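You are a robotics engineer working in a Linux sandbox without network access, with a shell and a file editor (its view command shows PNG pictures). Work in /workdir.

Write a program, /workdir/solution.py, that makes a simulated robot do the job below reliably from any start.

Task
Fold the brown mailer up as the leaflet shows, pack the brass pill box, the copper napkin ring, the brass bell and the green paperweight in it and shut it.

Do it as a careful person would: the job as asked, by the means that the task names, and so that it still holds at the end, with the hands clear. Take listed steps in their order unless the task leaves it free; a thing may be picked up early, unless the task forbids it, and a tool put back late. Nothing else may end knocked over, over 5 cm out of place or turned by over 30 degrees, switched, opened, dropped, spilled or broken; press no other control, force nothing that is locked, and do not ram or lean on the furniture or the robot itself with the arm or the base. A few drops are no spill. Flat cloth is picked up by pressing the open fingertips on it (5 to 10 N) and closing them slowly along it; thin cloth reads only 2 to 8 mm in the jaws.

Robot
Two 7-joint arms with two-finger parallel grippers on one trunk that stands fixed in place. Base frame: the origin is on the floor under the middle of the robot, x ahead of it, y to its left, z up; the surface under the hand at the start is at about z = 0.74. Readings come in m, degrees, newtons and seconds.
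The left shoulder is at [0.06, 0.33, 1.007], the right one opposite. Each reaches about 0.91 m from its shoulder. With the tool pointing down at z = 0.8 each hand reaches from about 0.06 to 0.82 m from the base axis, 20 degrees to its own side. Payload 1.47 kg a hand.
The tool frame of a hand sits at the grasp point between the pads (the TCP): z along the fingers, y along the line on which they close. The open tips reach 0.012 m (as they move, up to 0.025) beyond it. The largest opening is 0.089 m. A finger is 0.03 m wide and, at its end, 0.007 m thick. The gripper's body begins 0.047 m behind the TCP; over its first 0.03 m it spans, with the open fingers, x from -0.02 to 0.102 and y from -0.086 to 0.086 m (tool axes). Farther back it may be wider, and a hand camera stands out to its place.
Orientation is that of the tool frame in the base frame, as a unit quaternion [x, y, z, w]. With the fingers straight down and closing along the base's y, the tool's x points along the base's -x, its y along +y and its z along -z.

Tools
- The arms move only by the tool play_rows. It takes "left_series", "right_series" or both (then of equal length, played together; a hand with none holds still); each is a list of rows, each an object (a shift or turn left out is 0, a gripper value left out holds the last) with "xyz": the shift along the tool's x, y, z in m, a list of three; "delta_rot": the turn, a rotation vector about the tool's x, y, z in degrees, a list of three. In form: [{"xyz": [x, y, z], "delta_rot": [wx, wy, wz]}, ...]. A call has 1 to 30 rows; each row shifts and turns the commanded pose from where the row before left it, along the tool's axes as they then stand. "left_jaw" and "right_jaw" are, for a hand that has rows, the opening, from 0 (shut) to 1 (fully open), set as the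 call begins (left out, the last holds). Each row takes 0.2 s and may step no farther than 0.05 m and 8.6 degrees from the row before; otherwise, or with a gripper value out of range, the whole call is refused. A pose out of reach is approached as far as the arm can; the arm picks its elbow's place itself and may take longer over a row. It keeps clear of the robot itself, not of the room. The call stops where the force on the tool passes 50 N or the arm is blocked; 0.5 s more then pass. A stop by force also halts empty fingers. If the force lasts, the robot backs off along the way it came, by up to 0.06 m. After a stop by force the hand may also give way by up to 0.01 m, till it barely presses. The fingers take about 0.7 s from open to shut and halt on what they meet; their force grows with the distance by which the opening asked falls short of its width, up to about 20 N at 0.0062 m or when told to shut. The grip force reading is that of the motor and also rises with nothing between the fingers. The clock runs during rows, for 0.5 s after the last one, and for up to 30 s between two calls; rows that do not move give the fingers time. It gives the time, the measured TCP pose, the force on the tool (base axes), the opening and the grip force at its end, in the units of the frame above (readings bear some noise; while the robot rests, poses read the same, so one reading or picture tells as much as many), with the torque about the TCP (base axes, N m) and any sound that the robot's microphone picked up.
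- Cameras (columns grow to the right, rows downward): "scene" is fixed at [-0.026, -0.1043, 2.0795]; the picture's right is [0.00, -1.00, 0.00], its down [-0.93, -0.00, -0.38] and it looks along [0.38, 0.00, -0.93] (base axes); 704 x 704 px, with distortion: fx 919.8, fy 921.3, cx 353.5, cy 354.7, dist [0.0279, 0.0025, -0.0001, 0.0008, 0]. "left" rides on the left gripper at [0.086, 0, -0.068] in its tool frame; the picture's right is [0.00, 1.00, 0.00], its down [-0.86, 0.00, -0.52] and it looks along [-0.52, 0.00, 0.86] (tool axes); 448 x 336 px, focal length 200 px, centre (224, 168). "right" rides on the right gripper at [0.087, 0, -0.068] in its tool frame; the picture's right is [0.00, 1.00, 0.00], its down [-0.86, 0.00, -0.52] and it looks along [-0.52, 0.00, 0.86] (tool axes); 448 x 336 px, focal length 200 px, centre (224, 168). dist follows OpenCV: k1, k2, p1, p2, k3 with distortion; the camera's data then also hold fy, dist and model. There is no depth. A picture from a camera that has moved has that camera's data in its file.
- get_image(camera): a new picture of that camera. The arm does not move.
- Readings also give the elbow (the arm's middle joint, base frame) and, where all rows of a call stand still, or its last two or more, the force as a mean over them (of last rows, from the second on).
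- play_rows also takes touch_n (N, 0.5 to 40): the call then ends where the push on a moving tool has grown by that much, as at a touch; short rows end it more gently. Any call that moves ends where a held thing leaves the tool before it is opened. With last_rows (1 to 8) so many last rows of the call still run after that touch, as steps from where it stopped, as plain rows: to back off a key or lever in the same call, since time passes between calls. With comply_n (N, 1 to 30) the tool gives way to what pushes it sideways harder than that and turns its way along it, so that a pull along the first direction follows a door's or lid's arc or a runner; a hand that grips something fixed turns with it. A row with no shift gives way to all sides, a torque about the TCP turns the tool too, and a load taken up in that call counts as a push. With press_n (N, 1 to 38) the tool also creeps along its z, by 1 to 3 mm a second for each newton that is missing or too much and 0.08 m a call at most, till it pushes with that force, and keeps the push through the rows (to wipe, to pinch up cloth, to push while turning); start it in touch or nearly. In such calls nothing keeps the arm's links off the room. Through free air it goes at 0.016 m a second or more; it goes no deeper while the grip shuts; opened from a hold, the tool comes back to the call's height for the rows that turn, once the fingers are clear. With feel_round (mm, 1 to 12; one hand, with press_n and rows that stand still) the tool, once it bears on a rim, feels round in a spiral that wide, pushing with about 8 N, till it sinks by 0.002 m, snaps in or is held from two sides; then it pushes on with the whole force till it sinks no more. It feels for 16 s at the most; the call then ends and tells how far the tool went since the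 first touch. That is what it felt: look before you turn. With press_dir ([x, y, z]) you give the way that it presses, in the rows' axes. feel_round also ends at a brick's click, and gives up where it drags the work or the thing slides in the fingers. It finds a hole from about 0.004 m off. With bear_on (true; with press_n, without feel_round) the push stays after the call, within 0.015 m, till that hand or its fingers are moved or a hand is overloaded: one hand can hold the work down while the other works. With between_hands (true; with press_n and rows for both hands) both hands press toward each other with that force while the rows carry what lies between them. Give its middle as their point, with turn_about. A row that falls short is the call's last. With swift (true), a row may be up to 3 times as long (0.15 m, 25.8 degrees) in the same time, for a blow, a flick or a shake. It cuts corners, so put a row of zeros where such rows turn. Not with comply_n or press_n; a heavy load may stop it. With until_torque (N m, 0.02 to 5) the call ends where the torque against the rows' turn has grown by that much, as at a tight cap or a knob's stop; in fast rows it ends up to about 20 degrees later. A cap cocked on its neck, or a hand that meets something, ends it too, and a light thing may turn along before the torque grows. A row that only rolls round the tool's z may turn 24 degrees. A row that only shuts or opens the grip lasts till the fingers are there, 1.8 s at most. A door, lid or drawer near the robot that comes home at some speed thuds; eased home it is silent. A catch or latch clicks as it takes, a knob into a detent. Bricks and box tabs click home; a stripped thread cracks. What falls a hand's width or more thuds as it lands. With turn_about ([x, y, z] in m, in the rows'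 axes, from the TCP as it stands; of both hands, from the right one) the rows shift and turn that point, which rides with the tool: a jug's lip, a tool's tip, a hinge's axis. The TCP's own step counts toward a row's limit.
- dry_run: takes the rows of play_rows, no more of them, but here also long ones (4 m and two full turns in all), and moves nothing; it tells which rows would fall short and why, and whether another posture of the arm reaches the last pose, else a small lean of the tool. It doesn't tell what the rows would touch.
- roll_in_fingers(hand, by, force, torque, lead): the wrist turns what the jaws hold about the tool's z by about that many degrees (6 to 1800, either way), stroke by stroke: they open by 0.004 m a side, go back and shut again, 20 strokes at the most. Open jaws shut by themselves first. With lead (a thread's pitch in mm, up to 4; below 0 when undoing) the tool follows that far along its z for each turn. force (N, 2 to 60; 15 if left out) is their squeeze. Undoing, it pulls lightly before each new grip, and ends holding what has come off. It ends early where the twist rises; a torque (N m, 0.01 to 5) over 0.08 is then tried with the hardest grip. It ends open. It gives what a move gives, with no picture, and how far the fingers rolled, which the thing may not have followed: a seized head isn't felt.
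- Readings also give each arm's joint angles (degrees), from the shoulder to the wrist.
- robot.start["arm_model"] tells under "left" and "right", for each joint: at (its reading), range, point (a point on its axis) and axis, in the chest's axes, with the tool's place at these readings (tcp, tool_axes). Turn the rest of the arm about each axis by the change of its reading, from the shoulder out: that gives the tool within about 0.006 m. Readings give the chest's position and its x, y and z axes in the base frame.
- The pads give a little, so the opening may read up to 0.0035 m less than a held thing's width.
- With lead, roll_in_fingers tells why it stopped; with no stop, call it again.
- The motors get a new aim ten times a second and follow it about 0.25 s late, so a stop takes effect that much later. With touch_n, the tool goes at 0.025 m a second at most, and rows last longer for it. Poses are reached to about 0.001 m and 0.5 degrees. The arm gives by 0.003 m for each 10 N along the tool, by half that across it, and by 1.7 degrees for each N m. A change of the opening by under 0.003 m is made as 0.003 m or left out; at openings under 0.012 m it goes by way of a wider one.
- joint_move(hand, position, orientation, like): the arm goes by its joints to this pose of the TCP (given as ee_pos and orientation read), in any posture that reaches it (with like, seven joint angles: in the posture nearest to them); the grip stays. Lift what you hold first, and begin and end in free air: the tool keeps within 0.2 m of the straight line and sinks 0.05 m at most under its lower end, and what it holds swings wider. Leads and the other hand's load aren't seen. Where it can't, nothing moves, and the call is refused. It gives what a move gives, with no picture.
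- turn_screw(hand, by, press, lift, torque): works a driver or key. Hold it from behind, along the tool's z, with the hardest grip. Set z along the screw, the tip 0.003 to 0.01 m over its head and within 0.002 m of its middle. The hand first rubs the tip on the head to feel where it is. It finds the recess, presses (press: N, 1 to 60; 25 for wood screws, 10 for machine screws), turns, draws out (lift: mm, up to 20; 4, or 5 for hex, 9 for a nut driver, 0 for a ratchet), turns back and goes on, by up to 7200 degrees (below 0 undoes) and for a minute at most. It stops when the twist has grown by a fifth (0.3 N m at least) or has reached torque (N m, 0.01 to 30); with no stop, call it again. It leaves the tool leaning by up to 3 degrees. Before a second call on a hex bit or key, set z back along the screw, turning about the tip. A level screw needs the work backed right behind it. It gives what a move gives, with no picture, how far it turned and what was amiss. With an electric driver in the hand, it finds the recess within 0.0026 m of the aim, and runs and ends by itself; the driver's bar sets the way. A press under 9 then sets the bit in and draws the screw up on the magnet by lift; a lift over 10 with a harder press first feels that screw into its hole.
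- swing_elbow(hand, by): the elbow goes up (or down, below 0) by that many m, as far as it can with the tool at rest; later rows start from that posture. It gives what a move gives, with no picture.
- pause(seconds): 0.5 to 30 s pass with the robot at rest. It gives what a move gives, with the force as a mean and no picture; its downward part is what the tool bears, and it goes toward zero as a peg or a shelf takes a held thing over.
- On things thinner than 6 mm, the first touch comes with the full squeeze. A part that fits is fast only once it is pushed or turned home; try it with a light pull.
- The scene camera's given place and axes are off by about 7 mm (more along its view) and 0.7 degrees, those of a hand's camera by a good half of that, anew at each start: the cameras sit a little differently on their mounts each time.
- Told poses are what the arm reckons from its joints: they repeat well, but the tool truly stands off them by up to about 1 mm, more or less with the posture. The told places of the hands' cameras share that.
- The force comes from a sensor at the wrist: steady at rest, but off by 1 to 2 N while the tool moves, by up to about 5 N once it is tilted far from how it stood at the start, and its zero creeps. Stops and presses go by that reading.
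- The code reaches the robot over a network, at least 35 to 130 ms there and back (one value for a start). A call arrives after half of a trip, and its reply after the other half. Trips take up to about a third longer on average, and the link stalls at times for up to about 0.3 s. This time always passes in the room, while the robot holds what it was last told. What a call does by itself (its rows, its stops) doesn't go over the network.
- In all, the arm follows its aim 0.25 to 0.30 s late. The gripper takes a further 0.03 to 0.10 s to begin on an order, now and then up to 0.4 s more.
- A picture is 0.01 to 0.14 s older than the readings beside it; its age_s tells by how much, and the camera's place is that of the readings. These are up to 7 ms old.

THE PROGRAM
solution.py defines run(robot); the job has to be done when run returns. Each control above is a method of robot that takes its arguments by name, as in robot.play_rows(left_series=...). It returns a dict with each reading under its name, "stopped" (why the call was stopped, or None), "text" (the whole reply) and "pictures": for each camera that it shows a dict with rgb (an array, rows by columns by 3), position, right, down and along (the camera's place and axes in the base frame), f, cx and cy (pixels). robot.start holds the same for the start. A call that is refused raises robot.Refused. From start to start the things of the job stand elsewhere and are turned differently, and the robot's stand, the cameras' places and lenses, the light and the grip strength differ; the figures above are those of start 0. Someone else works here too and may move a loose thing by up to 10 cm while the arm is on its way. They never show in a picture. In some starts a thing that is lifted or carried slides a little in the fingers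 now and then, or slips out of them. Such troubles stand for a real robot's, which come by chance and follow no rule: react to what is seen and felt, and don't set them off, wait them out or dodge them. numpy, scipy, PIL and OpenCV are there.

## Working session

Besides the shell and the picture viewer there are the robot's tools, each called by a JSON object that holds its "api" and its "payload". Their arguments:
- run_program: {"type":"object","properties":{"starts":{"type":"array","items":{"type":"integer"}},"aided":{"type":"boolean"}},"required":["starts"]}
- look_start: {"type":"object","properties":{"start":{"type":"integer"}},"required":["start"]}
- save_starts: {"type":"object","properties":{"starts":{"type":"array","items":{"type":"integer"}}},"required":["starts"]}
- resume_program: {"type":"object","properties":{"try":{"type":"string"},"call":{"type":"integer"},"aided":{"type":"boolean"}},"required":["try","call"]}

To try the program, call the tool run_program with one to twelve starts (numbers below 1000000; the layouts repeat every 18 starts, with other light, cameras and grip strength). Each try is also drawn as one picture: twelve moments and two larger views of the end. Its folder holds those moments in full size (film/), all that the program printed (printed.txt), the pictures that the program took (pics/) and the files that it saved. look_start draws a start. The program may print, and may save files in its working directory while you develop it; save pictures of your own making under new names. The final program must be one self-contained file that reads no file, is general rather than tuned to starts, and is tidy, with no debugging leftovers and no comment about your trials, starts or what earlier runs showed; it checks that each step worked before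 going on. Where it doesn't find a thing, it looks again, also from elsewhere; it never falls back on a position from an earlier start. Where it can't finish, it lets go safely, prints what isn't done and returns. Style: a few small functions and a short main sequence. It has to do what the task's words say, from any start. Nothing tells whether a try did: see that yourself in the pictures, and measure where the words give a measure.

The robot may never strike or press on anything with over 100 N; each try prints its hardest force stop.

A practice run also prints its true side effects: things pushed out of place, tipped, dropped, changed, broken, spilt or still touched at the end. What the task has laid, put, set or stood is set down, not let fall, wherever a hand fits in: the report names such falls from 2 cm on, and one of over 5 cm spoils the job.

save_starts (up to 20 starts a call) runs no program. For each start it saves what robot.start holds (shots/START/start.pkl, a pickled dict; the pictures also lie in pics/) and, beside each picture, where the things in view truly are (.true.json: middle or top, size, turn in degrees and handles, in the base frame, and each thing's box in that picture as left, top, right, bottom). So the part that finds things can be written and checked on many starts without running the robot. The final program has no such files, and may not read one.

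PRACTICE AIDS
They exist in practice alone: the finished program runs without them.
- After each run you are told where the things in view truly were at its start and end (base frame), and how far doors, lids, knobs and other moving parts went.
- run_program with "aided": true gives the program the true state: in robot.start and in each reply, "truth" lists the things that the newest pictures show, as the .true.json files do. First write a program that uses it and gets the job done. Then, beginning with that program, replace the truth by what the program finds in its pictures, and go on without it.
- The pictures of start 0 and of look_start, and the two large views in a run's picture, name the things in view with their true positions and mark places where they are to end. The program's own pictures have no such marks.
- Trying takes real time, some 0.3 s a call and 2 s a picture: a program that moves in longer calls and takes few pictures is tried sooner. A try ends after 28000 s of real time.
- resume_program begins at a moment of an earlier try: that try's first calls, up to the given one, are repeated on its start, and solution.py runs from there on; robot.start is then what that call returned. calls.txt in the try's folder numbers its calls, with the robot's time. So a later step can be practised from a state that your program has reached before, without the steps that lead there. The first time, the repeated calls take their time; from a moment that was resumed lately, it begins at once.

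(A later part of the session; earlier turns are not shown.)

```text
truly, at the start (base frame, m): brown mailer middle [0.393, 0.042, 0.741], turned -88.0 degrees; brass pill box middle [0.379, 0.42, 0.751], turned -175.0 degrees; brown mailer inside top [0.397, 0.042, 0.743], turned -88.0 degrees; copper napkin ring middle [0.649, 0.324, 0.753], turned 129.0 degrees; brass bell middle [0.555, -0.237, 0.756], turned 83.0 degrees; green paperweight middle [0.606, -0.178, 0.749], turned -178.0 degrees; brown mailer left inner wall middle [0.385, 0.229, 0.741], turned to 0.0 degrees (shut 90.0, open 0.0); brown mailer left wall top middle [0.386, 0.197, 0.741], turned to 0.0 degrees (shut 90.0, open 0.0); brown mailer left back ear middle [0.475, 0.162, 0.741], turned to 0.0 degrees (shut 90.0, open 0.0); brown mailer left outer wall middle [0.388, 0.165, 0.741], turned to -0.0 degrees (shut 90.0, open 0.0); brown mailer left lid wing middle [0.564, 0.153, 0.741], turned to 0.0 degrees (shut 90.0, open 0.0); brown mailer right back ear middle [0.484, -0.07, 0.741], turned to 0.0 degrees (shut 90.0, open 0.0); brown mailer right lid wing middle [0.572, -0.054, 0.741], turned to 0.0 degrees (shut 90.0, open 0.0); brown mailer left front ear middle [0.301, 0.155, 0.741], turned to -0.0 degrees (shut 90.0, open 0.0); brown mailer right outer wall middle [0.398, -0.08, 0.741], turned to -0.0 degrees (shut 90.0, open 0.0); brown mailer right wall top middle [0.399, -0.113, 0.741], turned to 0.0 degrees (shut 90.0, open 0.0)
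truly, at the end (base frame, m): brown mailer middle [0.393, 0.042, 0.741], turned -88.0 degrees; brass pill box middle [0.379, 0.42, 0.751], turned -175.0 degrees; brown mailer inside top [0.397, 0.042, 0.743], turned -88.0 degrees; copper napkin ring middle [0.649, 0.324, 0.753], turned 129.0 degrees; brass bell middle [0.555, -0.237, 0.756], turned 83.0 degrees; green paperweight middle [0.606, -0.178, 0.749], turned -178.0 degrees; brown mailer left inner wall middle [0.385, 0.229, 0.741], turned to 0.0 degrees (shut 90.0, open 0.0); brown mailer left wall top middle [0.386, 0.197, 0.741], turned to 0.0 degrees (shut 90.0, open 0.0); brown mailer left back ear middle [0.475, 0.162, 0.741], turned to 0.0 degrees (shut 90.0, open 0.0); brown mailer left outer wall middle [0.388, 0.165, 0.741], turned to -0.0 degrees (shut 90.0, open 0.0); brown mailer right inner wall middle [0.4, -0.144, 0.741], turned to 0.0 degrees (shut 90.0, open 0.0); brown mailer right wall top middle [0.399, -0.113, 0.741], turned to 0.0 degrees (shut 90.0, open 0.0); brown mailer left lid wing middle [0.564, 0.153, 0.741], turned to 0.0 degrees (shut 90.0, open 0.0); brown mailer right outer wall middle [0.398, -0.08, 0.741], turned to -0.0 degrees (shut 90.0, open 0.0); brown mailer right back ear middle [0.484, -0.07, 0.741], turned to 0.0 degrees (shut 90.0, open 0.0); brown mailer left front ear middle [0.301, 0.155, 0.741], turned to -0.0 degrees (shut 90.0, open 0.0)
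truly, parts that move: brown mailer left inner wall turns from 90 (shut) to 0 (open) degrees: 0 at the start, 0 to 0 on the way, 0 at the end; brown mailer left wall top turns from 90 (shut) to 0 (open) degrees: 0 at the start, 0 to 0 on the way, 0 at the end; brown mailer left back ear turns from 90 (shut) to 0 (open) degrees: 0 at the start, 0 to 0 on the way, 0 at the end; brown mailer left outer wall turns from 90 (shut) to 0 (open) degrees: -0 at the start, -0 to -0 on the way, -0 at the end; brown mailer left lid wing turns from 90 (shut) to 0 (open) degrees: 0 at the start, 0 to 0 on the way, 0 at the end; brown mailer right back ear turns from 90 (shut) to 0 (open) degrees: 0 at the start, 0 to 0 on the way, 0 at the end; brown mailer right lid wing turns from 90 (shut) to 0 (open) degrees: 0 at the start, 0 to 0 on the way, 0 at the end; brown mailer left front ear turns from 90 (shut) to 0 (open) degrees: -0 at the start, -0 to -0 on the way, -0 at the end

start 13: the program ran to its end; ended at 18 s after 16 calls; force stops 0; side effects: none; picture: runs/068_start13/film.png
truly, at the start (base frame, m): brown mailer middle [0.403, -0.017, 0.741], turned -119.0 degrees; brass pill box middle [0.521, 0.235, 0.751], turned -162.0 degrees; brown mailer inside top [0.406, -0.019, 0.743], turned -119.0 degrees; copper napkin ring middle [0.413, 0.354, 0.753], turned 110.0 degrees; brass bell middle [0.654, -0.274, 0.756], turned 95.0 degrees; green paperweight middle [0.463, -0.282, 0.749], turned 143.0 degrees; brown mailer right outer wall middle [0.342, -0.124, 0.741], turned to -0.0 degrees (shut 90.0, open 0.0); brown mailer right wall top middle [0.327, -0.152, 0.741], turned to 0.0 degrees (shut 90.0, open 0.0); brown mailer right back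 ear middle [0.421, -0.16, 0.741], turned to 0.0 degrees (shut 90.0, open 0.0); brown mailer left wall top middle [0.478, 0.118, 0.741], turned to 0.0 degrees (shut 90.0, open 0.0); brown mailer left front ear middle [0.384, 0.127, 0.741], turned to -0.0 degrees (shut 90.0, open 0.0); brown mailer left inner wall middle [0.494, 0.146, 0.741], turned to 0.0 degrees (shut 90.0, open 0.0); brown mailer left outer wall middle [0.463, 0.09, 0.741], turned to -0.0 degrees (shut 90.0, open 0.0); brown mailer right inner wall middle [0.311, -0.179, 0.741], turned to 0.0 degrees (shut 90.0, open 0.0); brown mailer right front ear middle [0.27, -0.075, 0.741], turned to -0.0 degrees (shut 90.0, open 0.0); brown mailer back wall middle [0.479, -0.06, 0.741], turned to -0.0 degrees (shut 90.0, open 0.0)
truly, at the end (base frame, m): brown mailer middle [0.403, -0.017, 0.741], turned -119.0 degrees; brass pill box middle [0.521, 0.235, 0.751], turned -162.0 degrees; brown mailer inside top [0.406, -0.019, 0.743], turned -119.0 degrees; copper napkin ring middle [0.413, 0.354, 0.753], turned 110.0 degrees; brass bell middle [0.654, -0.274, 0.756], turned 95.0 degrees; green paperweight middle [0.463, -0.282, 0.749], turned 143.0 degrees; brown mailer right lid wing middle [0.505, -0.193, 0.741], turned to 0.0 degrees (shut 90.0, open 0.0); brown mailer right back ear middle [0.421, -0.16, 0.741], turned to 0.0 degrees (shut 90.0, open 0.0); brown mailer left inner wall middle [0.494, 0.146, 0.741], turned to 0.0 degrees (shut 90.0, open 0.0); brown mailer left wall top middle [0.478, 0.118, 0.741], turned to 0.0 degrees (shut 90.0, open 0.0); brown mailer left front ear middle [0.384, 0.127, 0.741], turned to -0.0 degrees (shut 90.0, open 0.0); brown mailer left outer wall middle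 [0.463, 0.09, 0.741], turned to -0.0 degrees (shut 90.0, open 0.0); brown mailer right wall top middle [0.327, -0.152, 0.741], turned to 0.0 degrees (shut 90.0, open 0.0); brown mailer right inner wall middle [0.311, -0.179, 0.741], turned to 0.0 degrees (shut 90.0, open 0.0); brown mailer right outer wall middle [0.342, -0.124, 0.741], turned to -0.0 degrees (shut 90.0, open 0.0); brown mailer lid middle [0.555, -0.102, 0.741], turned to -0.0 degrees (shut 90.0, open 0.0)
truly, parts that move: brown mailer right outer wall turns from 90 (shut) to 0 (open) degrees: -0 at the start, -0 to -0 on the way, -0 at the end; brown mailer right wall top turns from 90 (shut) to 0 (open) degrees: 0 at the start, 0 to 0 on the way, 0 at the end; brown mailer right back ear turns from 90 (shut) to 0 (open) degrees: 0 at the start, 0 to 0 on the way, 0 at the end; brown mailer left wall top turns from 90 (shut) to 0 (open) degrees: 0 at the start, 0 to 0 on the way, 0 at the end; brown mailer left front ear turns from 90 (shut) to 0 (open) degrees: -0 at the start, -0 to -0 on the way, -0 at the end; brown mailer left inner wall turns from 90 (shut) to 0 (open) degrees: 0 at the start, 0 to 0 on the way, 0 at the end; brown mailer left outer wall turns from 90 (shut) to 0 (open) degrees: -0 at the start, -0 to -0 on the way, -0 at the end; brown mailer right inner wall turns from 90 (shut) to 0 (open) degrees: 0 at the start, 0 to 0 on the way, 0 at the end

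start 16: the program ran to its end; ended at 18 s after 16 calls; force stops 0; side effects: none; picture: runs/068_start16/film.png
truly, at the start (base frame, m): brown mailer middle [0.629, -0.071, 0.741], turned 14.0 degrees; brass pill box middle [0.548, 0.292, 0.751], turned 102.0 degrees; brown mailer inside top [0.628, -0.067, 0.743], turned 14.0 degrees; copper napkin ring middle [0.478, 0.223, 0.753], turned 103.0 degrees; brass bell middle [0.72, -0.236, 0.756], turned 151.0 degrees; green paperweight middle [0.541, -0.31, 0.749], turned 168.0 degrees; brown mailer left inner wall middle [0.447, -0.115, 0.741], turned to 0.0 degrees (shut 90.0, open 0.0); brown mailer left wall top middle [0.478, -0.108, 0.741], turned to 0.0 degrees (shut 90.0, open 0.0); brown mailer left front ear middle [0.536, -0.183, 0.741], turned to -0.0 degrees (shut 90.0, open 0.0); brown mailer left outer wall middle [0.51, -0.1, 0.741], turned to -0.0 degrees (shut 90.0, open 0.0); brown mailer left lid wing middle [0.487, 0.075, 0.741], turned to 0.0 degrees (shut 90.0, open 0.0); brown mailer left back ear middle [0.495, -0.014, 0.741], turned to 0.0 degrees (shut 90.0, open 0.0); brown mailer tuck flap middle [0.568, 0.179, 0.741], turned to -0.0 degrees (shut 90.0, open 0.0); brown mailer front wall middle [0.649, -0.156, 0.741], turned to 0.0 degrees (shut 90.0, open 0.0); brown mailer lid middle [0.587, 0.099, 0.741], turned to -0.0 degrees (shut 90.0, open 0.0); brown mailer back wall middle [0.608, 0.015, 0.741], turned to -0.0 degrees (shut 90.0, open 0.0)
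truly, at the end (base frame, m): brown mailer middle [0.629, -0.071, 0.741], turned 14.0 degrees; brass pill box middle [0.548, 0.292, 0.751], turned 102.0 degrees; brown mailer inside top [0.628, -0.067, 0.743], turned 14.0 degrees; copper napkin ring middle [0.478, 0.223, 0.753], turned 103.0 degrees; brass bell middle [0.72, -0.236, 0.756], turned 151.0 degrees; green paperweight middle [0.541, -0.31, 0.749], turned 168.0 degrees; brown mailer left front ear middle [0.536, -0.183, 0.741], turned to -0.0 degrees (shut 90.0, open 0.0); brown mailer left inner wall middle [0.447, -0.115, 0.741], turned to 0.0 degrees (shut 90.0, open 0.0); brown mailer left wall top middle [0.478, -0.108, 0.741], turned to 0.0 degrees (shut 90.0, open 0.0); brown mailer tuck flap middle [0.568, 0.179, 0.741], turned to -0.0 degrees (shut 90.0, open 0.0); brown mailer left outer wall middle [0.51, -0.1, 0.741], turned to -0.0 degrees (shut 90.0, open 0.0); brown mailer left lid wing middle [0.487, 0.075, 0.741], turned to 0.0 degrees (shut 90.0, open 0.0); brown mailer lid middle [0.587, 0.099, 0.741], turned to -0.0 degrees (shut 90.0, open 0.0); brown mailer front wall middle [0.649, -0.156, 0.741], turned to 0.0 degrees (shut 90.0, open 0.0); brown mailer left back ear middle [0.495, -0.014, 0.741], turned to 0.0 degrees (shut 90.0, open 0.0); brown mailer right lid wing middle [0.687, 0.124, 0.741], turned to 0.0 degrees (shut 90.0, open 0.0)
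truly, parts that move: brown mailer left inner wall turns from 90 (shut) to 0 (open) degrees: 0 at the start, 0 to 0 on the way, 0 at the end; brown mailer left wall top turns from 90 (shut) to 0 (open) degrees: 0 at the start, 0 to 0 on the way, 0 at the end; brown mailer left front ear turns from 90 (shut) to 0 (open) degrees: -0 at the start, -0 to -0 on the way, -0 at the end; brown mailer left outer wall turns from 90 (shut) to 0 (open) degrees: -0 at the start, -0 to -0 on the way, -0 at the end; brown mailer left lid wing turns from 90 (shut) to 0 (open) degrees: 0 at the start, 0 to 0 on the way, 0 at the end; brown mailer left back ear turns from 90 (shut) to 0 (open) degrees: 0 at the start, 0 to 0 on the way, 0 at the end; brown mailer tuck flap turns from 90 (shut) to 0 (open) degrees: -0 at the start, -0 to -0 on the way, -0 at the end; brown mailer front wall turns from 90 (shut) to 0 (open) degrees: 0 at the start, 0 to 0 on the way, 0 at the end

start 17: the program ran to its end; ended at 18 s after 16 calls; force stops 0; side effects: none; picture: runs/068_start17/film.png
truly, at the start (base frame, m): brown mailer middle [0.475, -0.036, 0.741], turned -85.0 degrees; brass pill box middle [0.407, 0.306, 0.751], turned 72.0 degrees; brown mailer inside top [0.479, -0.036, 0.743], turned -85.0 degrees; copper napkin ring middle [0.607, 0.298, 0.753], turned 92.0 degrees; brass bell middle [0.394, -0.298, 0.756], turned -61.0 degrees; green paperweight middle [0.634, -0.183, 0.749], turned 23.0 degrees; brown mailer left inner wall middle [0.459, 0.15, 0.741], turned to 0.0 degrees (shut 90.0, open 0.0); brown mailer left wall top middle [0.461, 0.118, 0.741], turned to 0.0 degrees (shut 90.0, open 0.0); brown mailer left outer wall middle [0.464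, 0.086, 0.741], turned to -0.0 degrees (shut 90.0, open 0.0); brown mailer left back ear middle [0.551, 0.087, 0.741], turned to 0.0 degrees (shut 90.0, open 0.0); brown mailer left front ear middle [0.378, 0.072, 0.741], turned to -0.0 degrees (shut 90.0, open 0.0); brown mailer right front ear middle [0.398, -0.16, 0.741], turned to -0.0 degrees (shut 90.0, open 0.0); brown mailer right wall top middle [0.488, -0.191, 0.741], turned to 0.0 degrees (shut 90.0, open 0.0); brown mailer right inner wall middle [0.491, -0.222, 0.741], turned to 0.0 degrees (shut 90.0, open 0.0); brown mailer right outer wall middle [0.485, -0.159, 0.741], turned to -0.0 degrees (shut 90.0, open 0.0); brown mailer left lid wing middle [0.641, 0.082, 0.741], turned to 0.0 degrees (shut 90.0, open 0.0)
truly, at the end (base frame, m): brown mailer middle [0.475, -0.036, 0.741], turned -85.0 degrees; brass pill box middle [0.407, 0.306, 0.751], turned 72.0 degrees; brown mailer inside top [0.479, -0.036, 0.743], turned -85.0 degrees; copper napkin ring middle [0.607, 0.298, 0.753], turned 92.0 degrees; brass bell middle [0.394, -0.298, 0.756], turned -61.0 degrees; green paperweight middle [0.634, -0.183, 0.749], turned 23.0 degrees; brown mailer right inner wall middle [0.491, -0.222, 0.741], turned to 0.0 degrees (shut 90.0, open 0.0); brown mailer right wall top middle [0.488, -0.191, 0.741], turned to 0.0 degrees (shut 90.0, open 0.0); brown mailer left inner wall middle [0.459, 0.15, 0.741], turned to 0.0 degrees (shut 90.0, open 0.0); brown mailer right outer wall middle [0.485, -0.159, 0.741], turned to -0.0 degrees (shut 90.0, open 0.0); brown mailer right front ear middle [0.398, -0.16, 0.741], turned to -0.0 degrees (shut 90.0, open 0.0); brown mailer left wall top middle [0.461, 0.118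, 0.741], turned to 0.0 degrees (shut 90.0, open 0.0); brown mailer left outer wall middle [0.464, 0.086, 0.741], turned to -0.0 degrees (shut 90.0, open 0.0); brown mailer right back ear middle [0.571, -0.145, 0.741], turned to 0.0 degrees (shut 90.0, open 0.0); brown mailer left front ear middle [0.378, 0.072, 0.741], turned to -0.0 degrees (shut 90.0, open 0.0); brown mailer left back ear middle [0.551, 0.087, 0.741], turned to 0.0 degrees (shut 90.0, open 0.0)
truly, parts that move: brown mailer left inner wall turns from 90 (shut) to 0 (open) degrees: 0 at the start, 0 to 0 on the way, 0 at the end; brown mailer left wall top turns from 90 (shut) to 0 (open) degrees: 0 at the start, 0 to 0 on the way, 0 at the end; brown mailer left outer wall turns from 90 (shut) to 0 (open) degrees: -0 at the start, -0 to -0 on the way, -0 at the end; brown mailer left back ear turns from 90 (shut) to 0 (open) degrees: 0 at the start, 0 to 0 on the way, 0 at the end; brown mailer left front ear turns from 90 (shut) to 0 (open) degrees: -0 at the start, -0 to -0 on the way, -0 at the end; brown mailer right front ear turns from 90 (shut) to 0 (open) degrees: -0 at the start, -0 to -0 on the way, -0 at the end; brown mailer right wall top turns from 90 (shut) to 0 (open) degrees: 0 at the start, 0 to 0 on the way, 0 at the end; brown mailer right inner wall turns from 90 (shut) to 0 (open) degrees: 0 at the start, 0 to 0 on the way, 0 at the end
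```

```bash
cd /workdir && ls . src dev && cat src/a_motion.py
```

```text
.:
dev
pics
runs
shots
solution.py
src
start0

dev:
e1.py
e10.py
e11.py
e12.py
e13.py
e14.py
e15.py
e16.py
e17.py
e18.py
e19.py
e2.py
e3.py
e4.py
e5.py
e6.py
e7.py
e8.py
e9.py
geom0.py
kin.py
lab2.py
lib0.py
mk.sh
mont.py
rect.py
s1.py
steps.py
top.py

src:
a_motion.py
"""Fold the mailer, pack the four wares in it and shut it.

Lengths are in mm, angles in degrees and forces in N.  The mailer's frame has its origin on the
table under the middle of its floor, u to the right, v toward the lid and w up.  A hand's places
are given in that frame, mirrored for the left hand, so that +u is always the hand's own side.
"""
import re
from collections import namedtuple
from functools import partial

import cv2
import numpy as np
from scipy import ndimage
from scipy.spatial.transform import Rotation

OUT, BACK, UP = np.eye(3)
IN, FRONT = -OUT, -BACK
WIDEST = 88.8
Pose = namedtuple("Pose", "p R")


class Trouble(Exception):
    """A step did not go as it should."""


def sin(angle):
    return np.sin(np.radians(angle))


def cos(angle):
    return np.cos(np.radians(angle))


def heading(vector):
    return np.degrees(np.arctan2(vector[1], vector[0]))


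def wrap(angle):
    return (angle + 180) % 360 - 180


def norm(vector):
    return np.linalg.norm(vector, axis=-1)


def turn(rotvec):
    return cv2.Rodrigues(np.radians(np.asarray(rotvec, float)))[0]


def turn_between(a, b):
    return Rotation.from_matrix(a.T @ b).as_rotvec(degrees=True)


def lean(out=0, back=0):
    """Direction from the fingertips to the wrist of a hand that leans outward and backward."""
    return np.array([sin(out) / cos(out), sin(back) / cos(back), 1])


def tool_axes(axis, camera):
    z = -axis / norm(axis)
    y = np.cross(z, camera) / norm(np.cross(z, camera))
    return np.column_stack([np.cross(y, z), y, z])


def tip_length(opening):
    """How far the fingertips reach beyond the TCP; they swing on links of 55 mm."""
    return np.sqrt(55 ** 2 - (opening / 2 - 9) ** 2) - 30


def raised(pose, height):
    return Pose(pose.p + height * UP, pose.R)


# ---------------------------------------------------------------------------------------- motion

class Hand:
    """One arm, with the pose that it was last sent to."""

    def __init__(self, cell, name):
        self.cell, self.name = cell, name
        self.side = 1 if name == "right" else -1
        self.mirror = np.array([self.side, 1, 1])
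        self.shoulder = np.array([60, -330 * self.side, 0])
        self.aim = self.measured()

    def measured(self):
        reply = self.cell.reply
        return Pose(np.array(reply[self.name + "_ee_pos"]) * 1000,
                    Rotation.from_quat(reply[self.name + "_orientation"]).as_matrix())

    def force(self):
        return np.array(self.cell.reply[self.name + "_ft_force"])

    def opening(self):
        return self.cell.reply[self.name + "_opening"] * 1000

    def at(self, u, v, w, axis=UP, camera=OUT, opening=0, pad=None, corner=0):
        """The pose that puts the fingertips, or the tip of the pad on the side `pad`, at (u, v, w)."""
        origin, axes = self.cell.mailer.frame()
        axes = axes * self.mirror
        R = tool_axes(axes @ axis, axes @ camera)
        across = 0 if pad is None else np.sign(R[:, 1] @ axes @ pad) * opening / 2
        return Pose(origin + axes @ (u, v, w) - R @ (corner, across, tip_length(opening)), R)

    def over(self, place, roll, tilt=0, opening=0):
        """The pose with the fingertips at a place in the base frame, leaning toward the camera.

        At roll 0 the camera is on the side away from the shoulder; at 90 it is on the outer side.
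        """
        camera = turn((heading(place - self.shoulder) - self.side * roll) * UP)[:, 0]
        R = tool_axes(cos(tilt) * UP + sin(tilt) * camera, camera)
        return Pose(place - tip_length(opening) * R[:, 2], R)

    def tilt_and_roll(self, pose):
        pivot = np.cross(pose.R[:, 2], UP)
        tilt = pivot / max(norm(pivot), 1e-9) * np.degrees(np.arccos(np.clip(-pose.R[2, 2], -1, 1)))
        camera = turn(-tilt) @ pose.R[:, 0]
        return np.r_[tilt, self.side * wrap(heading(pose.p - self.shoulder) - heading(camera))]

    def swing(self, goal, start=None):
        """A way to the goal on which the wrist does not roll past the end of its range."""
        a, b = (np.r_[pose.p, self.tilt_and_roll(pose)] for pose in (start or self.aim, goal))
        count = int(max(norm((b - a)[:3]) / 35, (norm((b - a)[3:]) + norm((b - a)[:2]) / 10) / 7)) + 2
        return [Pose(x[:3], turn(x[3:6]) @ self.over(x[:3], x[6]).R) for x in np.linspace(a, b, count)[1:]]

    def jump(self, pose):
        """Go to a pose in free air by the joints, ending with the elbow up."""
        like = [self.side * heading(pose.p - self.shoulder) + 12, 5, -12, 115, 0, 65, self.tilt_and_roll(pose)[3]]
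        stopped = self.cell.call("joint_move", hand=self.name, position=list(pose.p / 1000), like=like,
                                 orientation=list(Rotation.from_matrix(pose.R).as_quat()))["stopped"]
        self.aim = self.measured() if stopped else pose
        if stopped:
            raise Trouble(stopped)

    def move(self, *poses, **options):
        return self.cell.move({self: poses}, **options)

    def shift(self, offset, **options):
        return self.move(Pose(self.aim.p + offset, self.aim.R), **options)

    def jaw(self, opening):
        self.move(*[self.aim] * 3, jaw=opening)

    def pinch(self, what):
        """Shut the fingers on one thickness of card."""
        self.jaw(0)
        if not 1.5 < self.opening() < 7:
            raise Trouble(f"the {what} is not between the fingers")

    def bear(self, *forces):
        """Push down with each of these forces in turn, easing off what pushes sideways."""
        for force in forces:
            self.shift(np.clip((self.force() - force * UP) * (0.35, 0.35, 0.42), -6, 6))


def rows_through(starts, paths, step):
    """Cut the hands' paths, which have equally many poses, into rows that run side by side."""
    rows = []
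    for goals in zip(*paths):
        turns = [turn_between(a.R, b.R) for a, b in zip(starts, goals)]
        far = max(norm(b.p - a.p) for a, b in zip(starts, goals))
        count = int(max(far / step, norm(turns).max() / 8.2) - 1e-6) + 1
        rows += [[Pose(a.p + (b.p - a.p) * t, a.R @ turn(by * t)) for a, b, by in zip(starts, goals, turns)]
                 for t in np.arange(1, count + 1) / count]
        starts = goals
    return rows


class Arms:
    """The robot and its newest readings."""

    def __init__(self, robot):
        self.robot, self.reply = robot, dict(robot.start)
        self.hands = self.left, self.right = Hand(self, "left"), Hand(self, "right")

    def call(self, control, **arguments):
        try:
            reply = getattr(self.robot, control)(**arguments)
        except self.robot.Refused as refusal:
            raise Trouble(str(refusal)) from None
        self.reply.update(reply)
        return reply

    def other(self, hand):
        return self.right if hand is self.left else self.left

    def both(self, path, **options):
        return self.move({hand: path(hand) for hand in self.hands}, **options)

    def move(self, paths, step=40, jaw=None, touch=None):
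        """Move the hands through their poses; True if a touch that was asked for ended the move."""
        hands = list(paths)
        rows = rows_through([hand.aim for hand in hands], paths.values(), step)
        extra = {} if touch is None else {"touch_n": touch}
        if jaw is not None:
            extra.update({hand.name + "_jaw": min(jaw / WIDEST, 1) for hand in hands})
        while rows:
            reply = self.play(hands, rows[:30], extra)
            stopped = reply["stopped"] or ""
            if "as was asked" in stopped:
                return True
            if "left the tool" in stopped:
                rest = rows[min(int(re.search(r"\d+|$", stopped)[0] or 30), len(rows)) - 1:]
                rows = rows_through([hand.aim for hand in hands], zip(*rest), 45)
            elif stopped:
                raise Trouble(stopped)
            elif any(norm(hand.aim.p - goal.p) > 6 for hand, goal in zip(hands, rows[:30][-1])):
                raise Trouble("a pose is out of reach")
            else:
                rows = rows_through([hand.aim for hand in hands], zip(*rows[30:]), 45)
        return False

    def play(self, hands, rows, extra):
        series = {}
        for hand, poses in zip(hands, zip(*rows)):
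            series[hand.name + "_series"] = [
                {"xyz": list(a.R.T @ (b.p - a.p) / 1000), "delta_rot": list(turn_between(a.R, b.R))}
                for a, b in zip((hand.aim, *poses), poses)]
        reply = self.call("play_rows", **series, **extra)
        for hand, goal in zip(hands, rows[-1]):
            short = "out of reach" in reply["text"] and norm(hand.measured().p - goal.p) > 3
            hand.aim = hand.measured() if reply["stopped"] or short else goal
        return reply
```

```bash
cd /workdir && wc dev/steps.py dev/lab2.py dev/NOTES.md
```

```text
  256   661 14991 dev/steps.py
   84   273  4788 dev/lab2.py
   14   298  1760 dev/NOTES.md
  354  1232 21539 total
```

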